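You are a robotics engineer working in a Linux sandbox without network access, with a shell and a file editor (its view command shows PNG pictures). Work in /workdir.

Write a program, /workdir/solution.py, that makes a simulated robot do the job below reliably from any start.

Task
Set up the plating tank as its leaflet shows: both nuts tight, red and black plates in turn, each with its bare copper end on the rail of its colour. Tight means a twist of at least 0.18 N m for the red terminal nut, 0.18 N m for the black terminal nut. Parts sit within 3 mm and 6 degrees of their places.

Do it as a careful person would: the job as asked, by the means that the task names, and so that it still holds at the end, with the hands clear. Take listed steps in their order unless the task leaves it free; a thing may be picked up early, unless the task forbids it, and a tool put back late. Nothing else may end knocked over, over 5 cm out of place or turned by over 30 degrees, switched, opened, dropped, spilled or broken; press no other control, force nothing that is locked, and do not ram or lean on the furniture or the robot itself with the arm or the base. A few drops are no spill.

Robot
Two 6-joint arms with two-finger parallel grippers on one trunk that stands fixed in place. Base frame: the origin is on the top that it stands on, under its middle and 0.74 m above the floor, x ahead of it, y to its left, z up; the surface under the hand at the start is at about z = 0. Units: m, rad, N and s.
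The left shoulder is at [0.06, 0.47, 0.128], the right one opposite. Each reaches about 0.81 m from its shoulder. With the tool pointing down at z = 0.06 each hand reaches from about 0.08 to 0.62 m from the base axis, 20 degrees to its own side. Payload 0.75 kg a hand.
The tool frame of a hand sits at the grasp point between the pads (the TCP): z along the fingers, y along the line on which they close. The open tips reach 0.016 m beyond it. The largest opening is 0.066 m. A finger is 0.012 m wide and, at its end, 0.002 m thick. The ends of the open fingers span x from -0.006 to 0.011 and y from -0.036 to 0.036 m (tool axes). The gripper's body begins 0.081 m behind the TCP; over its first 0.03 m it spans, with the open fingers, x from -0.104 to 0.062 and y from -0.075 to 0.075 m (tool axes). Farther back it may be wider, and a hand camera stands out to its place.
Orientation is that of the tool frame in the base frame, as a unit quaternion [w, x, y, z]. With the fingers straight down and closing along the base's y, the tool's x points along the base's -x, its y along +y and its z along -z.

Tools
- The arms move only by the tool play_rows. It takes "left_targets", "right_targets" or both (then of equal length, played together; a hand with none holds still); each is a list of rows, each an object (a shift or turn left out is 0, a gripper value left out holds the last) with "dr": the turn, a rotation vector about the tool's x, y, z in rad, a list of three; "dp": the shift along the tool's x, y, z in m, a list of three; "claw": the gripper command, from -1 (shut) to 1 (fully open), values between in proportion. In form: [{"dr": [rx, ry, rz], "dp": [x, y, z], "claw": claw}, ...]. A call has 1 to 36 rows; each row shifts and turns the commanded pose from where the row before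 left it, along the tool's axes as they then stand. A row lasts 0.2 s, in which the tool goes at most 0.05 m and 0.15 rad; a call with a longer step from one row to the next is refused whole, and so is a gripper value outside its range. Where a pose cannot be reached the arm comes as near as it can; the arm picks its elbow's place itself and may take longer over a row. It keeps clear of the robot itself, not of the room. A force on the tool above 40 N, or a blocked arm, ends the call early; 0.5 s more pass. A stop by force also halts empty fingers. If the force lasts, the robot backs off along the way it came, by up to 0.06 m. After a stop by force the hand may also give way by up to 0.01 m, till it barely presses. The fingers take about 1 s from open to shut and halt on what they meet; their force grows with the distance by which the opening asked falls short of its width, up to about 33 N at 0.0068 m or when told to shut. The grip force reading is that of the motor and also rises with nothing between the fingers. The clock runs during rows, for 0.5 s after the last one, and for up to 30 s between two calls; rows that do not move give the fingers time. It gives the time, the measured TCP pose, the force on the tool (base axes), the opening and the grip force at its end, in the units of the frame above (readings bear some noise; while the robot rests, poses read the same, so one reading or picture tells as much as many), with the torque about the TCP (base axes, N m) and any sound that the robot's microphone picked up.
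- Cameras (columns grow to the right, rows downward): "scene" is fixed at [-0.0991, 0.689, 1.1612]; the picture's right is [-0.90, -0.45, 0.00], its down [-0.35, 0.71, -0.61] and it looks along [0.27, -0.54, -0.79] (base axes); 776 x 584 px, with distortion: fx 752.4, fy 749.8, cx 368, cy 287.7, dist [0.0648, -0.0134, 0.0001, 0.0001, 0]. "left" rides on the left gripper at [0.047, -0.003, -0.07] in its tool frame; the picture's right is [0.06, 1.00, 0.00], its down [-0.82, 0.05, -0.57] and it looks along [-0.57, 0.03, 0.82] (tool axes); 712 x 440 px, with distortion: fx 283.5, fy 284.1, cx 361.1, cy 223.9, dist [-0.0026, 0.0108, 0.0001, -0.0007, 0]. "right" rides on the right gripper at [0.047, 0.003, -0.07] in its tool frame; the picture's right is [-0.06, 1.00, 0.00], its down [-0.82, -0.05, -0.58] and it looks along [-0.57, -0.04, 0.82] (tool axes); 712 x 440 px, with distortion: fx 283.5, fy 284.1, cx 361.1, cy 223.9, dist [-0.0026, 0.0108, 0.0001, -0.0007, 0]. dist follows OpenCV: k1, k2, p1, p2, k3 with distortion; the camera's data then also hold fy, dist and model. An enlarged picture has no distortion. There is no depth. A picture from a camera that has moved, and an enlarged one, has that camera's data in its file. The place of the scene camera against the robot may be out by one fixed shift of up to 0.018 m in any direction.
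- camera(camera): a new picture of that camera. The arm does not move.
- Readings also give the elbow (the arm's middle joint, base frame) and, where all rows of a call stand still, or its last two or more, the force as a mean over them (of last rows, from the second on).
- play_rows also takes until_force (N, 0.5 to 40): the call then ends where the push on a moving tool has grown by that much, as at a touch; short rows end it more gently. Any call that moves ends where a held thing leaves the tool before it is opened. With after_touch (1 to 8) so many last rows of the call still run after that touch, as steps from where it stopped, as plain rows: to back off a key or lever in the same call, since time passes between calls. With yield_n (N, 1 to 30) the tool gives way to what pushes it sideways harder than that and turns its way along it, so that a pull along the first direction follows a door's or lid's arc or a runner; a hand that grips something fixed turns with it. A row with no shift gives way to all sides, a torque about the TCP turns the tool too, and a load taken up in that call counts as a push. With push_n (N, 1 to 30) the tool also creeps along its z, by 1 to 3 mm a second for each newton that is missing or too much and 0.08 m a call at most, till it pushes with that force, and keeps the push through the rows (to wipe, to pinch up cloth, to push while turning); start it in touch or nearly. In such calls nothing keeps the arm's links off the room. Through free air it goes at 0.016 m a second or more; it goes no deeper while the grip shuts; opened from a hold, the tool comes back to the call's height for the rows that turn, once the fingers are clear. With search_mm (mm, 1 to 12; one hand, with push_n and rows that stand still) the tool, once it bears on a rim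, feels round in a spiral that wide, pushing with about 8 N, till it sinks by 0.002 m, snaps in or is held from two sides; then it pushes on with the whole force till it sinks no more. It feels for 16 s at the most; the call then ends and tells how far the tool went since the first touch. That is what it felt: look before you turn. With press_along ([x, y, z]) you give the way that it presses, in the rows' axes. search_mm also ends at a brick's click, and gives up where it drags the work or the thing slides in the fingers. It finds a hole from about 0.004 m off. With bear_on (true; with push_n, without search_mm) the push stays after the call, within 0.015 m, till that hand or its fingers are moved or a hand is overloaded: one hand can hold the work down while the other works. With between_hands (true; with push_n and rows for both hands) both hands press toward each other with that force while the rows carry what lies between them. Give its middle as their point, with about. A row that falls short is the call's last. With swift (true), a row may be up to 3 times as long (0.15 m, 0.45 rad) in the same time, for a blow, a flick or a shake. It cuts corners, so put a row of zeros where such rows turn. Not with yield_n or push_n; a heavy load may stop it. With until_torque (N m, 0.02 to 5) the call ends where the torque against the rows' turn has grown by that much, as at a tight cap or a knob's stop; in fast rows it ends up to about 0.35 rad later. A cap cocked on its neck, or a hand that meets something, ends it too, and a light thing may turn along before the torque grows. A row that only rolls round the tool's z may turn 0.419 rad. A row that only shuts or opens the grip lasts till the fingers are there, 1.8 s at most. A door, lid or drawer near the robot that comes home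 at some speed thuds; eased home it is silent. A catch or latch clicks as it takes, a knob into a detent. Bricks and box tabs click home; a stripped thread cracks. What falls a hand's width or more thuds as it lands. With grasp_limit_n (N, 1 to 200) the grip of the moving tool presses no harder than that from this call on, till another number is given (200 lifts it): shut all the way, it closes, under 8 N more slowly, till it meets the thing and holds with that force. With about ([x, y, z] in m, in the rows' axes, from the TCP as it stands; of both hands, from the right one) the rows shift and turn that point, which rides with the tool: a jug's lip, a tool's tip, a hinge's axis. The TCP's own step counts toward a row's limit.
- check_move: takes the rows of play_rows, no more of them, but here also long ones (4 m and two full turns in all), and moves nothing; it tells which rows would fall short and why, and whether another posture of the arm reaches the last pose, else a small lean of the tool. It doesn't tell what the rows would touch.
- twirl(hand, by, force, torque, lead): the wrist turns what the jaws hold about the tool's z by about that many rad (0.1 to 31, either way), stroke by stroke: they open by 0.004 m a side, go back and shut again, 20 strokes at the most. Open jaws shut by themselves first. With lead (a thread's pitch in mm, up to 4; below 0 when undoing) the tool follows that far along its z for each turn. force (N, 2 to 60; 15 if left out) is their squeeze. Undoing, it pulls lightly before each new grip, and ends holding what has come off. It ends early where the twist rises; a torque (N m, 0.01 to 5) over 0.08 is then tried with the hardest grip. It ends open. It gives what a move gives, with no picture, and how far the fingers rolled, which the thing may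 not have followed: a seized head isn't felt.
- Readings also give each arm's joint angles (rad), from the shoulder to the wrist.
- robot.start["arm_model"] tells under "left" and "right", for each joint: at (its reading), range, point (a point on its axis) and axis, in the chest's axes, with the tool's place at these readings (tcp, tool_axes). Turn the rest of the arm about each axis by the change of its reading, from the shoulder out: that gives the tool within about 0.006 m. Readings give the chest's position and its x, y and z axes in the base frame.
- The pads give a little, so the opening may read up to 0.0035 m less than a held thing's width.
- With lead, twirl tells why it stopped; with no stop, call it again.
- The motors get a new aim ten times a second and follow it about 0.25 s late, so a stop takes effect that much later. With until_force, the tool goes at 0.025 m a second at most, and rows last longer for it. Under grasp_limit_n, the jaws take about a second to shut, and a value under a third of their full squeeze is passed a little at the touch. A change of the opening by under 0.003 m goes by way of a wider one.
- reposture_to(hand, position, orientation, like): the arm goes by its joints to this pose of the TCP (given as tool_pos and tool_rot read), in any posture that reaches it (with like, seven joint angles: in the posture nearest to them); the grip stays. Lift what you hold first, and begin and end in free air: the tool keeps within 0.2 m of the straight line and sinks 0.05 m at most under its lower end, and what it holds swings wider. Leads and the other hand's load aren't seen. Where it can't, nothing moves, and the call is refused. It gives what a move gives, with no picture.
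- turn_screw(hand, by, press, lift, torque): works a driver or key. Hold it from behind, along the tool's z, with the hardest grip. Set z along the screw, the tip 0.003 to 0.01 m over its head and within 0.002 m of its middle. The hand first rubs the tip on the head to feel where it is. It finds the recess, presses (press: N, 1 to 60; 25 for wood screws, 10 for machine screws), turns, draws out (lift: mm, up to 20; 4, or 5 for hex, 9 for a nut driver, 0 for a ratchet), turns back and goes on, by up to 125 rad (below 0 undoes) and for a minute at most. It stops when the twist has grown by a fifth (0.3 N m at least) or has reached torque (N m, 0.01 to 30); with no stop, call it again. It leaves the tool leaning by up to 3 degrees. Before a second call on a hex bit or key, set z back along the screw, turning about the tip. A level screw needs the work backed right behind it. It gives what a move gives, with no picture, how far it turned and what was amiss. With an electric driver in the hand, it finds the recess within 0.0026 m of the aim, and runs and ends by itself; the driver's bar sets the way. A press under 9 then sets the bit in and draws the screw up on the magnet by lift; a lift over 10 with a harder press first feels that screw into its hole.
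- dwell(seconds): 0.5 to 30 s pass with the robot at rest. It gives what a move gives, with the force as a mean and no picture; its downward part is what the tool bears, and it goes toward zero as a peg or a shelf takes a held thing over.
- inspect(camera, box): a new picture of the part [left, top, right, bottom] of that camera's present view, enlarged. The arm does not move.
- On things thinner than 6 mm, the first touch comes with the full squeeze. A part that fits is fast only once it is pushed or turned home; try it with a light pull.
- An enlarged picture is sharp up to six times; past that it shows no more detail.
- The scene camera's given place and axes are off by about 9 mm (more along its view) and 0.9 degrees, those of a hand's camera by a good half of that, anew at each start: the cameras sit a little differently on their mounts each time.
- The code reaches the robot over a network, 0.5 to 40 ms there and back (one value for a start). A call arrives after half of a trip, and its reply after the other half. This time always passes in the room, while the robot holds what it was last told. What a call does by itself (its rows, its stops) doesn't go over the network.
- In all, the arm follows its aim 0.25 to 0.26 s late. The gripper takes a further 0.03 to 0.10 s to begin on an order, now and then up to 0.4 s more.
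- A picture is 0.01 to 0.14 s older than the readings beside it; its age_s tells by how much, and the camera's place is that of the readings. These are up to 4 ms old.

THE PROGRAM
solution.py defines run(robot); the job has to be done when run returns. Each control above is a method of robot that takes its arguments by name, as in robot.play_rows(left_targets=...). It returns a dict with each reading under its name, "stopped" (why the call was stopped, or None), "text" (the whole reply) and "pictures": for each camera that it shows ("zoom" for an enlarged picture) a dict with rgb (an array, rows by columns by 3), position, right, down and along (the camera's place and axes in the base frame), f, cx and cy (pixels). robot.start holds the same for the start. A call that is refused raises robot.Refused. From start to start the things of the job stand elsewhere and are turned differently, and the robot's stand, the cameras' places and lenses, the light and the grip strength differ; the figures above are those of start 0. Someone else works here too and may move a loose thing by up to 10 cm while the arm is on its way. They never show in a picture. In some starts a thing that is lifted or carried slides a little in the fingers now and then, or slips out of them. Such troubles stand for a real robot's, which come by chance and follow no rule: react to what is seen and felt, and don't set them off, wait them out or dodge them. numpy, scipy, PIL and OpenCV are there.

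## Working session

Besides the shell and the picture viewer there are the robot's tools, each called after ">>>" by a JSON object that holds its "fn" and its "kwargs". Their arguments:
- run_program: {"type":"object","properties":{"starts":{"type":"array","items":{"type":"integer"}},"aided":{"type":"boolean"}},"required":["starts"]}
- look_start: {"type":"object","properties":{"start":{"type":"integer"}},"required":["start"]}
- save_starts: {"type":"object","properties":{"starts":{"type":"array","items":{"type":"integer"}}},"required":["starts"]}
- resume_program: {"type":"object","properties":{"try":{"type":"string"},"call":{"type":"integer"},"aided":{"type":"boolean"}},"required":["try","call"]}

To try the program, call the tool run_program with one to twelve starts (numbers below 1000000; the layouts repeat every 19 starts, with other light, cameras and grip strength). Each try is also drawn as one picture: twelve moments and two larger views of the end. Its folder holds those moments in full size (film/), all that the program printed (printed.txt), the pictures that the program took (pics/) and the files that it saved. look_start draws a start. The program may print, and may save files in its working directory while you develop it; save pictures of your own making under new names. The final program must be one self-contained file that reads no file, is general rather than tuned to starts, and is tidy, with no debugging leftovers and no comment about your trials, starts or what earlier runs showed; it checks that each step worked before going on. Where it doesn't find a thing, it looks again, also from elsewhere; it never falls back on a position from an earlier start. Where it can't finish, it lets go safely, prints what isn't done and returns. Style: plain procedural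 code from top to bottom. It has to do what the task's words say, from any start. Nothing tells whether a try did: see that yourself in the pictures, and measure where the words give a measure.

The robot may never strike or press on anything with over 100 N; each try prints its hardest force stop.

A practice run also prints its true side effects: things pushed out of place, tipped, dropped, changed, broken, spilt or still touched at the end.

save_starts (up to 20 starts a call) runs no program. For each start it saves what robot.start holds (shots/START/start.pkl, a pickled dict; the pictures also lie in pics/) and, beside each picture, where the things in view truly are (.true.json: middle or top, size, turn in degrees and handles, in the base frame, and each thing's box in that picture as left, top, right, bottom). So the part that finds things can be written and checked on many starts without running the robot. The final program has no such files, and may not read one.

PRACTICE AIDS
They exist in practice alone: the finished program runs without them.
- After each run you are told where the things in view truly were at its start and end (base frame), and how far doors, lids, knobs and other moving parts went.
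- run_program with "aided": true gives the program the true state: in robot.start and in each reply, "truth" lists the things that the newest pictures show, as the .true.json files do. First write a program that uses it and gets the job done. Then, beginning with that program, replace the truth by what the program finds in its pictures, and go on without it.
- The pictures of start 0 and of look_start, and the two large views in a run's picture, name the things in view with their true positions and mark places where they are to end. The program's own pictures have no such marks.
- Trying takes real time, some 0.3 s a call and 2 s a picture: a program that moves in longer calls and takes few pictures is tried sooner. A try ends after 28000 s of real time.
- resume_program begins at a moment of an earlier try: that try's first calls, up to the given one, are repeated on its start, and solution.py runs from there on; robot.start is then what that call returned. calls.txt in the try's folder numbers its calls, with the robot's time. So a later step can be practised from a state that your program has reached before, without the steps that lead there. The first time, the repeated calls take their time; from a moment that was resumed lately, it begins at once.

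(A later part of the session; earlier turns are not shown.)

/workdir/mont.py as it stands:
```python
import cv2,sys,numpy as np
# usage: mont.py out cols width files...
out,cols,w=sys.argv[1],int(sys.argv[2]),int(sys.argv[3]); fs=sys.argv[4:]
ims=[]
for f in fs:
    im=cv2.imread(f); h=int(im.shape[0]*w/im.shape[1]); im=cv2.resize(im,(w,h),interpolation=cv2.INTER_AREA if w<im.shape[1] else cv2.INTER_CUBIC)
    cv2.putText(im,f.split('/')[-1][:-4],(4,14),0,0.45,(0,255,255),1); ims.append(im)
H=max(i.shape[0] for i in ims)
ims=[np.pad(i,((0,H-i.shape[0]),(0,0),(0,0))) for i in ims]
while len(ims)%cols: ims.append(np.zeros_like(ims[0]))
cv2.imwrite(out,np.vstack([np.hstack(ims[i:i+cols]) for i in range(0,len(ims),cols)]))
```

>>> {"fn": "run_program", "kwargs": {"starts": [10,11,12,13,14,15,16,17,18]}}

```text
start 10: the program ran to its end; ended at 27 s after 13 calls; force stops 0; side effects: none; picture: runs/011_start10/film.png
truly, at the start (base frame, m): plating tank middle [0.3, -0.059, 0.054], turned -160.0 degrees; air sparger middle [0.319, 0.217, 0.069], turned 0.0 degrees; red bus rail middle [0.392, 0.328, 0.023], turned 173.0 degrees; black bus rail middle [0.33, 0.391, 0.007], turned 176.0 degrees; anode plate middle [0.318, -0.244, 0.062], turned -89.0 degrees; cathode plate middle [0.32, -0.372, 0.062], turned -89.0 degrees; anode plate middle [0.318, -0.276, 0.062], turned -89.0 degrees; cathode plate middle [0.321, -0.404, 0.062], turned -89.0 degrees; anode plate middle [0.319, -0.308, 0.062], turned -89.0 degrees; cathode plate middle [0.321, -0.436, 0.062], turned -89.0 degrees; anode plate middle [0.319, -0.34, 0.062], turned -89.0 degrees; immersion heater middle [0.395, 0.145, 0.053], turned -90.0 degrees; stem thermometer middle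 [0.34, 0.145, 0.053], turned -90.0 degrees; reference probe middle [0.29, 0.145, 0.053], turned -90.0 degrees; red terminal nut middle [0.473, 0.038, 0.009], turned -89.0 degrees; black terminal nut middle [0.171, 0.103, 0.009], turned -15.0 degrees
truly, at the end (base frame, m): plating tank middle [0.3, -0.059, 0.054], turned -160.0 degrees; air sparger middle [0.319, 0.217, 0.069], turned 0.0 degrees; red bus rail middle [0.392, 0.328, 0.023], turned 173.0 degrees; black bus rail middle [0.33, 0.391, 0.007], turned 176.0 degrees; anode plate middle [0.318, -0.244, 0.062], turned -89.0 degrees; cathode plate middle [0.32, -0.372, 0.062], turned -89.0 degrees; anode plate middle [0.318, -0.276, 0.062], turned -89.0 degrees; cathode plate middle [0.321, -0.404, 0.062], turned -89.0 degrees; anode plate middle [0.319, -0.308, 0.062], turned -89.0 degrees; cathode plate middle [0.321, -0.436, 0.062], turned -89.0 degrees; anode plate middle [0.319, -0.34, 0.062], turned -89.0 degrees; immersion heater middle [0.395, 0.145, 0.053], turned -90.0 degrees; stem thermometer middle [0.34, 0.145, 0.053], turned -90.0 degrees; reference probe middle [0.29, 0.145, 0.053], turned -90.0 degrees; red terminal nut middle [0.473, 0.038, 0.009], turned -89.0 degrees; black terminal nut middle [0.171, 0.103, 0.009], turned -15.0 degrees

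start 11: the program ran to its end; ended at 27 s after 13 calls; force stops 0; side effects: none; picture: runs/011_start11/film.png
truly, at the start (base frame, m): plating tank middle [0.244, 0.0, 0.054], turned -82.0 degrees; air sparger middle [0.265, 0.27, 0.069], turned -1.0 degrees; red bus rail middle [0.317, 0.484, 0.011], turned 81.0 degrees; black bus rail middle [0.431, 0.335, 0.017], turned 0.0 degrees; anode plate middle [0.272, -0.184, 0.062], turned -100.0 degrees; cathode plate middle [0.25, -0.31, 0.062], turned -100.0 degrees; anode plate middle [0.267, -0.216, 0.062], turned -100.0 degrees; cathode plate middle [0.245, -0.342, 0.062], turned -100.0 degrees; anode plate middle [0.261, -0.247, 0.062], turned -100.0 degrees; cathode plate middle [0.239, -0.373, 0.062], turned -100.0 degrees; anode plate middle [0.256, -0.279, 0.062], turned -100.0 degrees; immersion heater middle [0.339, 0.196, 0.053], turned -91.0 degrees; stem thermometer middle [0.285, 0.197, 0.053], turned -91.0 degrees; reference probe middle [0.235, 0.198, 0.053], turned -91.0 degrees; red terminal nut middle [0.462, 0.283, 0.013], turned 89.0 degrees; black terminal nut middle [0.391, -0.141, 0.009], turned -124.0 degrees
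truly, at the end (base frame, m): plating tank middle [0.244, 0.0, 0.054], turned -82.0 degrees; air sparger middle [0.265, 0.27, 0.069], turned -1.0 degrees; red bus rail middle [0.317, 0.484, 0.011], turned 81.0 degrees; black bus rail middle [0.431, 0.335, 0.017], turned 0.0 degrees; anode plate middle [0.272, -0.184, 0.062], turned -100.0 degrees; cathode plate middle [0.25, -0.31, 0.062], turned -100.0 degrees; anode plate middle [0.267, -0.216, 0.062], turned -100.0 degrees; cathode plate middle [0.245, -0.342, 0.062], turned -100.0 degrees; anode plate middle [0.261, -0.247, 0.062], turned -100.0 degrees; cathode plate middle [0.239, -0.373, 0.062], turned -100.0 degrees; anode plate middle [0.256, -0.279, 0.062], turned -100.0 degrees; immersion heater middle [0.339, 0.196, 0.053], turned -91.0 degrees; stem thermometer middle [0.285, 0.197, 0.053], turned -91.0 degrees; reference probe middle [0.235, 0.198, 0.053], turned -91.0 degrees; red terminal nut middle [0.462, 0.283, 0.013], turned 89.0 degrees; black terminal nut middle [0.391, -0.141, 0.009], turned -124.0 degrees

start 12: the program ran to its end; ended at 26 s after 13 calls; force stops 0; side effects: none; picture: runs/011_start12/film.png
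truly, at the start (base frame, m): plating tank middle [0.264, -0.03, 0.054], turned -91.0 degrees; air sparger middle [0.269, 0.217, 0.069], turned 0.0 degrees; red bus rail middle [0.268, 0.413, 0.012], turned -116.0 degrees; black bus rail middle [0.305, 0.287, 0.023], turned 0.0 degrees; anode plate middle [0.311, -0.245, 0.062], turned -97.0 degrees; cathode plate middle [0.296, -0.372, 0.062], turned -97.0 degrees; anode plate middle [0.307, -0.277, 0.062], turned -97.0 degrees; cathode plate middle [0.292, -0.404, 0.062], turned -97.0 degrees; anode plate middle [0.303, -0.308, 0.062], turned -97.0 degrees; cathode plate middle [0.288, -0.436, 0.062], turned -97.0 degrees; anode plate middle [0.299, -0.34, 0.062], turned -97.0 degrees; immersion heater middle [0.345, 0.145, 0.053], turned -90.0 degrees; stem thermometer middle [0.29, 0.145, 0.053], turned -90.0 degrees; reference probe middle [0.24, 0.145, 0.053], turned -90.0 degrees; red terminal nut middle [0.469, 0.274, 0.009], turned -125.0 degrees; black terminal nut middle [0.146, -0.02, 0.009], turned -13.0 degrees
truly, at the end (base frame, m): plating tank middle [0.264, -0.03, 0.054], turned -91.0 degrees; air sparger middle [0.269, 0.217, 0.069], turned 0.0 degrees; red bus rail middle [0.268, 0.413, 0.012], turned -116.0 degrees; black bus rail middle [0.305, 0.287, 0.023], turned 0.0 degrees; anode plate middle [0.311, -0.245, 0.062], turned -97.0 degrees; cathode plate middle [0.296, -0.372, 0.062], turned -97.0 degrees; anode plate middle [0.307, -0.277, 0.062], turned -97.0 degrees; cathode plate middle [0.292, -0.404, 0.062], turned -97.0 degrees; anode plate middle [0.303, -0.308, 0.062], turned -97.0 degrees; cathode plate middle [0.288, -0.436, 0.062], turned -97.0 degrees; anode plate middle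 [0.299, -0.34, 0.062], turned -97.0 degrees; immersion heater middle [0.345, 0.145, 0.053], turned -90.0 degrees; stem thermometer middle [0.29, 0.145, 0.053], turned -90.0 degrees; reference probe middle [0.24, 0.145, 0.053], turned -90.0 degrees; red terminal nut middle [0.469, 0.274, 0.009], turned -125.0 degrees; black terminal nut middle [0.146, -0.02, 0.009], turned -13.0 degrees

start 13: the program ran to its end; ended at 27 s after 13 calls; force stops 0; side effects: none; picture: runs/011_start13/film.png
truly, at the start (base frame, m): plating tank middle [0.352, -0.048, 0.054], turned 163.0 degrees; air sparger middle [0.319, 0.217, 0.069], turned 0.0 degrees; red bus rail middle [0.304, 0.329, 0.023], turned -12.0 degrees; black bus rail middle [0.307, 0.413, 0.007], turned -165.0 degrees; anode plate middle [0.347, -0.24, 0.062], turned -120.0 degrees; cathode plate middle [0.283, -0.351, 0.062], turned -120.0 degrees; anode plate middle [0.331, -0.268, 0.062], turned -120.0 degrees; cathode plate middle [0.267, -0.379, 0.062], turned -120.0 degrees; anode plate middle [0.315, -0.296, 0.062], turned -120.0 degrees; cathode plate middle [0.251, -0.407, 0.062], turned -120.0 degrees; anode plate middle [0.299, -0.323, 0.062], turned -120.0 degrees; immersion heater middle [0.395, 0.145, 0.053], turned -90.0 degrees; stem thermometer middle [0.34, 0.145, 0.053], turned -90.0 degrees; reference probe middle [0.29, 0.145, 0.053], turned -90.0 degrees; red terminal nut middle [0.55, 0.252, 0.009], turned 179.0 degrees; black terminal nut middle [0.465, 0.363, 0.009], turned 76.0 degrees
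truly, at the end (base frame, m): plating tank middle [0.352, -0.048, 0.054], turned 163.0 degrees; air sparger middle [0.319, 0.217, 0.069], turned 0.0 degrees; red bus rail middle [0.304, 0.329, 0.023], turned -12.0 degrees; black bus rail middle [0.307, 0.413, 0.007], turned -165.0 degrees; anode plate middle [0.347, -0.24, 0.062], turned -120.0 degrees; cathode plate middle [0.283, -0.351, 0.062], turned -120.0 degrees; anode plate middle [0.331, -0.268, 0.062], turned -120.0 degrees; cathode plate middle [0.267, -0.379, 0.062], turned -120.0 degrees; anode plate middle [0.315, -0.296, 0.062], turned -120.0 degrees; cathode plate middle [0.251, -0.407, 0.062], turned -120.0 degrees; anode plate middle [0.299, -0.323, 0.062], turned -120.0 degrees; immersion heater middle [0.395, 0.145, 0.053], turned -90.0 degrees; stem thermometer middle [0.34, 0.145, 0.053], turned -90.0 degrees; reference probe middle [0.29, 0.145, 0.053], turned -90.0 degrees; red terminal nut middle [0.55, 0.252, 0.009], turned 179.0 degrees; black terminal nut middle [0.465, 0.363, 0.009], turned 76.0 degrees

start 14: the program ran to its end; ended at 28 s after 13 calls; force stops 0; side effects: none; picture: runs/011_start14/film.png
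truly, at the start (base frame, m): plating tank middle [0.26, 0.008, 0.054], turned -154.0 degrees; air sparger middle [0.269, 0.267, 0.069], turned 0.0 degrees; red bus rail middle [0.295, 0.456, 0.007], turned -13.0 degrees; black bus rail middle [0.305, 0.337, 0.023], turned 0.0 degrees; anode plate middle [0.269, -0.187, 0.062], turned -84.0 degrees; cathode plate middle [0.284, -0.314, 0.062], turned -84.0 degrees; anode plate middle [0.273, -0.219, 0.062], turned -84.0 degrees; cathode plate middle [0.287, -0.346, 0.062], turned -84.0 degrees; anode plate middle [0.277, -0.25, 0.062], turned -84.0 degrees; cathode plate middle [0.291, -0.378, 0.062], turned -84.0 degrees; anode plate middle [0.28, -0.282, 0.062], turned -84.0 degrees; immersion heater middle [0.345, 0.195, 0.053], turned -90.0 degrees; stem thermometer middle [0.29, 0.195, 0.053], turned -90.0 degrees; reference probe middle [0.24, 0.195, 0.053], turned -90.0 degrees; red terminal nut middle [0.459, 0.288, 0.011], turned 118.0 degrees; black terminal nut middle [0.304, 0.153, 0.009], turned -174.0 degrees
truly, at the end (base frame, m): plating tank middle [0.26, 0.008, 0.054], turned -154.0 degrees; air sparger middle [0.269, 0.267, 0.069], turned 0.0 degrees; red bus rail middle [0.295, 0.456, 0.007], turned -13.0 degrees; black bus rail middle [0.305, 0.337, 0.023], turned 0.0 degrees; anode plate middle [0.269, -0.187, 0.062], turned -84.0 degrees; cathode plate middle [0.284, -0.314, 0.062], turned -84.0 degrees; anode plate middle [0.273, -0.219, 0.062], turned -84.0 degrees; cathode plate middle [0.287, -0.346, 0.062], turned -84.0 degrees; anode plate middle [0.277, -0.25, 0.062], turned -84.0 degrees; cathode plate middle [0.291, -0.378, 0.062], turned -84.0 degrees; anode plate middle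 [0.28, -0.282, 0.062], turned -84.0 degrees; immersion heater middle [0.345, 0.195, 0.053], turned -90.0 degrees; stem thermometer middle [0.29, 0.195, 0.053], turned -90.0 degrees; reference probe middle [0.24, 0.195, 0.053], turned -90.0 degrees; red terminal nut middle [0.459, 0.288, 0.011], turned 118.0 degrees; black terminal nut middle [0.304, 0.153, 0.009], turned -174.0 degrees

start 15: the program ran to its end; ended at 27 s after 13 calls; force stops 0; side effects: none; picture: runs/011_start15/film.png
truly, at the start (base frame, m): plating tank middle [0.314, 0.002, 0.054], turned -164.0 degrees; air sparger middle [0.233, 0.254, 0.069], turned -1.0 degrees; red bus rail middle [0.483, 0.345, 0.016], turned 16.0 degrees; black bus rail middle [0.334, 0.466, 0.007], turned -160.0 degrees; anode plate middle [0.381, -0.171, 0.062], turned -102.0 degrees; cathode plate middle [0.355, -0.296, 0.062], turned -102.0 degrees; anode plate middle [0.374, -0.202, 0.062], turned -102.0 degrees; cathode plate middle [0.348, -0.328, 0.062], turned -102.0 degrees; anode plate middle [0.368, -0.234, 0.062], turned -102.0 degrees; cathode plate middle [0.342, -0.359, 0.062], turned -102.0 degrees; anode plate middle [0.361, -0.265, 0.062], turned -102.0 degrees; immersion heater middle [0.392, 0.18, 0.053], turned -88.0 degrees; stem thermometer middle [0.337, 0.179, 0.053], turned -88.0 degrees; reference probe middle [0.287, 0.177, 0.053], turned -88.0 degrees; red terminal nut middle [0.513, 0.237, 0.009], turned 127.0 degrees; black terminal nut middle [0.486, 0.056, 0.009], turned -91.0 degrees
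truly, at the end (base frame, m): plating tank middle [0.314, 0.002, 0.054], turned -164.0 degrees; air sparger middle [0.233, 0.254, 0.069], turned -1.0 degrees; red bus rail middle [0.483, 0.345, 0.016], turned 16.0 degrees; black bus rail middle [0.334, 0.466, 0.007], turned -160.0 degrees; anode plate middle [0.381, -0.171, 0.062], turned -102.0 degrees; cathode plate middle [0.355, -0.296, 0.062], turned -102.0 degrees; anode plate middle [0.374, -0.202, 0.062], turned -102.0 degrees; cathode plate middle [0.348, -0.328, 0.062], turned -102.0 degrees; anode plate middle [0.368, -0.234, 0.062], turned -102.0 degrees; cathode plate middle [0.342, -0.359, 0.062], turned -102.0 degrees; anode plate middle [0.361, -0.265, 0.062], turned -102.0 degrees; immersion heater middle [0.392, 0.18, 0.053], turned -88.0 degrees; stem thermometer middle [0.337, 0.179, 0.053], turned -88.0 degrees; reference probe middle [0.287, 0.177, 0.053], turned -88.0 degrees; red terminal nut middle [0.513, 0.237, 0.009], turned 127.0 degrees; black terminal nut middle [0.486, 0.056, 0.009], turned -91.0 degrees

start 16: the program ran to its end; ended at 26 s after 13 calls; force stops 0; side effects: none; picture: runs/011_start16/film.png
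truly, at the start (base frame, m): plating tank middle [0.244, -0.101, 0.054], turned -167.0 degrees; air sparger middle [0.264, 0.213, 0.069], turned 0.0 degrees; red bus rail middle [0.358, 0.417, 0.007], turned 153.0 degrees; black bus rail middle [0.3, 0.283, 0.023], turned 0.0 degrees; anode plate middle [0.27, -0.234, 0.062], turned -88.0 degrees; cathode plate middle [0.275, -0.362, 0.062], turned -88.0 degrees; anode plate middle [0.271, -0.266, 0.062], turned -88.0 degrees; cathode plate middle [0.276, -0.394, 0.062], turned -88.0 degrees; anode plate middle [0.272, -0.298, 0.062], turned -88.0 degrees; cathode plate middle [0.277, -0.426, 0.062], turned -88.0 degrees; anode plate middle [0.273, -0.33, 0.062], turned -88.0 degrees; immersion heater middle [0.34, 0.141, 0.053], turned -90.0 degrees; stem thermometer middle [0.284, 0.141, 0.053], turned -90.0 degrees; reference probe middle [0.235, 0.141, 0.053], turned -90.0 degrees; red terminal nut middle [0.345, 0.068, 0.009], turned 78.0 degrees; black terminal nut middle [0.165, 0.023, 0.009], turned -93.0 degrees
truly, at the end (base frame, m): plating tank middle [0.244, -0.101, 0.054], turned -167.0 degrees; air sparger middle [0.264, 0.213, 0.069], turned 0.0 degrees; red bus rail middle [0.358, 0.417, 0.007], turned 153.0 degrees; black bus rail middle [0.3, 0.283, 0.023], turned 0.0 degrees; anode plate middle [0.27, -0.234, 0.062], turned -88.0 degrees; cathode plate middle [0.275, -0.362, 0.062], turned -88.0 degrees; anode plate middle [0.271, -0.266, 0.062], turned -88.0 degrees; cathode plate middle [0.276, -0.394, 0.062], turned -88.0 degrees; anode plate middle [0.272, -0.298, 0.062], turned -88.0 degrees; cathode plate middle [0.277, -0.426, 0.062], turned -88.0 degrees; anode plate middle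 [0.273, -0.33, 0.062], turned -88.0 degrees; immersion heater middle [0.34, 0.141, 0.053], turned -90.0 degrees; stem thermometer middle [0.284, 0.141, 0.053], turned -90.0 degrees; reference probe middle [0.235, 0.141, 0.053], turned -90.0 degrees; red terminal nut middle [0.345, 0.068, 0.009], turned 78.0 degrees; black terminal nut middle [0.165, 0.023, 0.009], turned -93.0 degrees

start 17: the program ran to its end; ended at 26 s after 13 calls; force stops 0; side effects: none; picture: runs/011_start17/film.png
truly, at the start (base frame, m): plating tank middle [0.326, -0.108, 0.054], turned 178.0 degrees; air sparger middle [0.319, 0.167, 0.069], turned 0.0 degrees; red bus rail middle [0.33, 0.377, 0.007], turned -1.0 degrees; black bus rail middle [0.353, 0.323, 0.007], turned -174.0 degrees; anode plate middle [0.343, -0.29, 0.062], turned -88.0 degrees; cathode plate middle [0.348, -0.418, 0.062], turned -88.0 degrees; anode plate middle [0.344, -0.322, 0.062], turned -88.0 degrees; cathode plate middle [0.349, -0.45, 0.062], turned -88.0 degrees; anode plate middle [0.345, -0.354, 0.062], turned -88.0 degrees; cathode plate middle [0.35, -0.482, 0.062], turned -88.0 degrees; anode plate middle [0.346, -0.386, 0.062], turned -88.0 degrees; immersion heater middle [0.395, 0.095, 0.053], turned -90.0 degrees; stem thermometer middle [0.34, 0.095, 0.053], turned -90.0 degrees; reference probe middle [0.29, 0.095, 0.053], turned -90.0 degrees; red terminal nut middle [0.221, 0.083, 0.017], turned 101.0 degrees; black terminal nut middle [0.491, 0.183, 0.017], turned 77.0 degrees
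truly, at the end (base frame, m): plating tank middle [0.326, -0.108, 0.054], turned 178.0 degrees; air sparger middle [0.319, 0.167, 0.069], turned 0.0 degrees; red bus rail middle [0.33, 0.377, 0.007], turned -1.0 degrees; black bus rail middle [0.353, 0.323, 0.007], turned -174.0 degrees; anode plate middle [0.343, -0.29, 0.062], turned -88.0 degrees; cathode plate middle [0.348, -0.418, 0.062], turned -88.0 degrees; anode plate middle [0.344, -0.322, 0.062], turned -88.0 degrees; cathode plate middle [0.349, -0.45, 0.062], turned -88.0 degrees; anode plate middle [0.345, -0.354, 0.062], turned -88.0 degrees; cathode plate middle [0.35, -0.482, 0.062], turned -88.0 degrees; anode plate middle [0.346, -0.386, 0.062], turned -88.0 degrees; immersion heater middle [0.395, 0.095, 0.053], turned -90.0 degrees; stem thermometer middle [0.34, 0.095, 0.053], turned -90.0 degrees; reference probe middle [0.29, 0.095, 0.053], turned -90.0 degrees; red terminal nut middle [0.221, 0.083, 0.017], turned 101.0 degrees; black terminal nut middle [0.491, 0.183, 0.017], turned 77.0 degrees

start 18: the program ran to its end; ended at 26 s after 13 calls; force stops 0; side effects: none; picture: runs/011_start18/film.png
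truly, at the start (base frame, m): plating tank middle [0.294, -0.12, 0.054], turned 178.0 degrees; air sparger middle [0.314, 0.173, 0.069], turned -1.0 degrees; red bus rail middle [0.351, 0.289, 0.023], turned -1.0 degrees; black bus rail middle [0.284, -0.021, 0.007], turned 2.0 degrees; anode plate middle [0.259, -0.313, 0.062], turned -55.0 degrees; cathode plate middle [0.332, -0.418, 0.062], turned -55.0 degrees; anode plate middle [0.277, -0.339, 0.062], turned -55.0 degrees; cathode plate middle [0.35, -0.444, 0.062], turned -55.0 degrees; anode plate middle [0.295, -0.365, 0.062], turned -55.0 degrees; cathode plate middle [0.369, -0.47, 0.062], turned -55.0 degrees; anode plate middle [0.314, -0.391, 0.062], turned -55.0 degrees; immersion heater middle [0.389, 0.1, 0.053], turned -91.0 degrees; stem thermometer middle [0.334, 0.101, 0.053], turned -91.0 degrees; reference probe middle [0.284, 0.102, 0.053], turned -91.0 degrees; red terminal nut middle [0.514, 0.158, 0.009], turned -173.0 degrees; black terminal nut middle [0.453, 0.145, 0.017], turned -167.0 degrees
truly, at the end (base frame, m): plating tank middle [0.294, -0.12, 0.054], turned 178.0 degrees; air sparger middle [0.314, 0.173, 0.069], turned -1.0 degrees; red bus rail middle [0.351, 0.289, 0.023], turned -1.0 degrees; black bus rail middle [0.284, -0.021, 0.007], turned 2.0 degrees; anode plate middle [0.259, -0.313, 0.062], turned -55.0 degrees; cathode plate middle [0.332, -0.418, 0.062], turned -55.0 degrees; anode plate middle [0.277, -0.339, 0.062], turned -55.0 degrees; cathode plate middle [0.35, -0.444, 0.062], turned -55.0 degrees; anode plate middle [0.295, -0.365, 0.062], turned -55.0 degrees; cathode plate middle [0.369, -0.47, 0.062], turned -55.0 degrees; anode plate middle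 [0.314, -0.391, 0.062], turned -55.0 degrees; immersion heater middle [0.389, 0.1, 0.053], turned -91.0 degrees; stem thermometer middle [0.334, 0.101, 0.053], turned -91.0 degrees; reference probe middle [0.284, 0.102, 0.053], turned -91.0 degrees; red terminal nut middle [0.514, 0.158, 0.009], turned -173.0 degrees; black terminal nut middle [0.453, 0.145, 0.017], turned -167.0 degrees
```

```bash
cd /workdir; mkdir -p survey; for s in $(seq 0 18); do cp runs/01[01]_start$s/data.pkl survey/$s.pkl; done; ls runs/010_start6/pics; python mont.py v/a.png 3 600 runs/010_start6/pics/*zoom.png runs/011_start13/pics/*zoom.png runs/011_start17/pics/00[3-5]*zoom.png
```

```text
000_left.json
000_left.png
000_right.json
000_right.png
000_scene.json
000_scene.png
004_zoom.json
004_zoom.png
006_zoom.json
006_zoom.png
009_zoom.json
009_zoom.png
013_zoom.json
013_zoom.png
015_zoom.json
015_zoom.png
```

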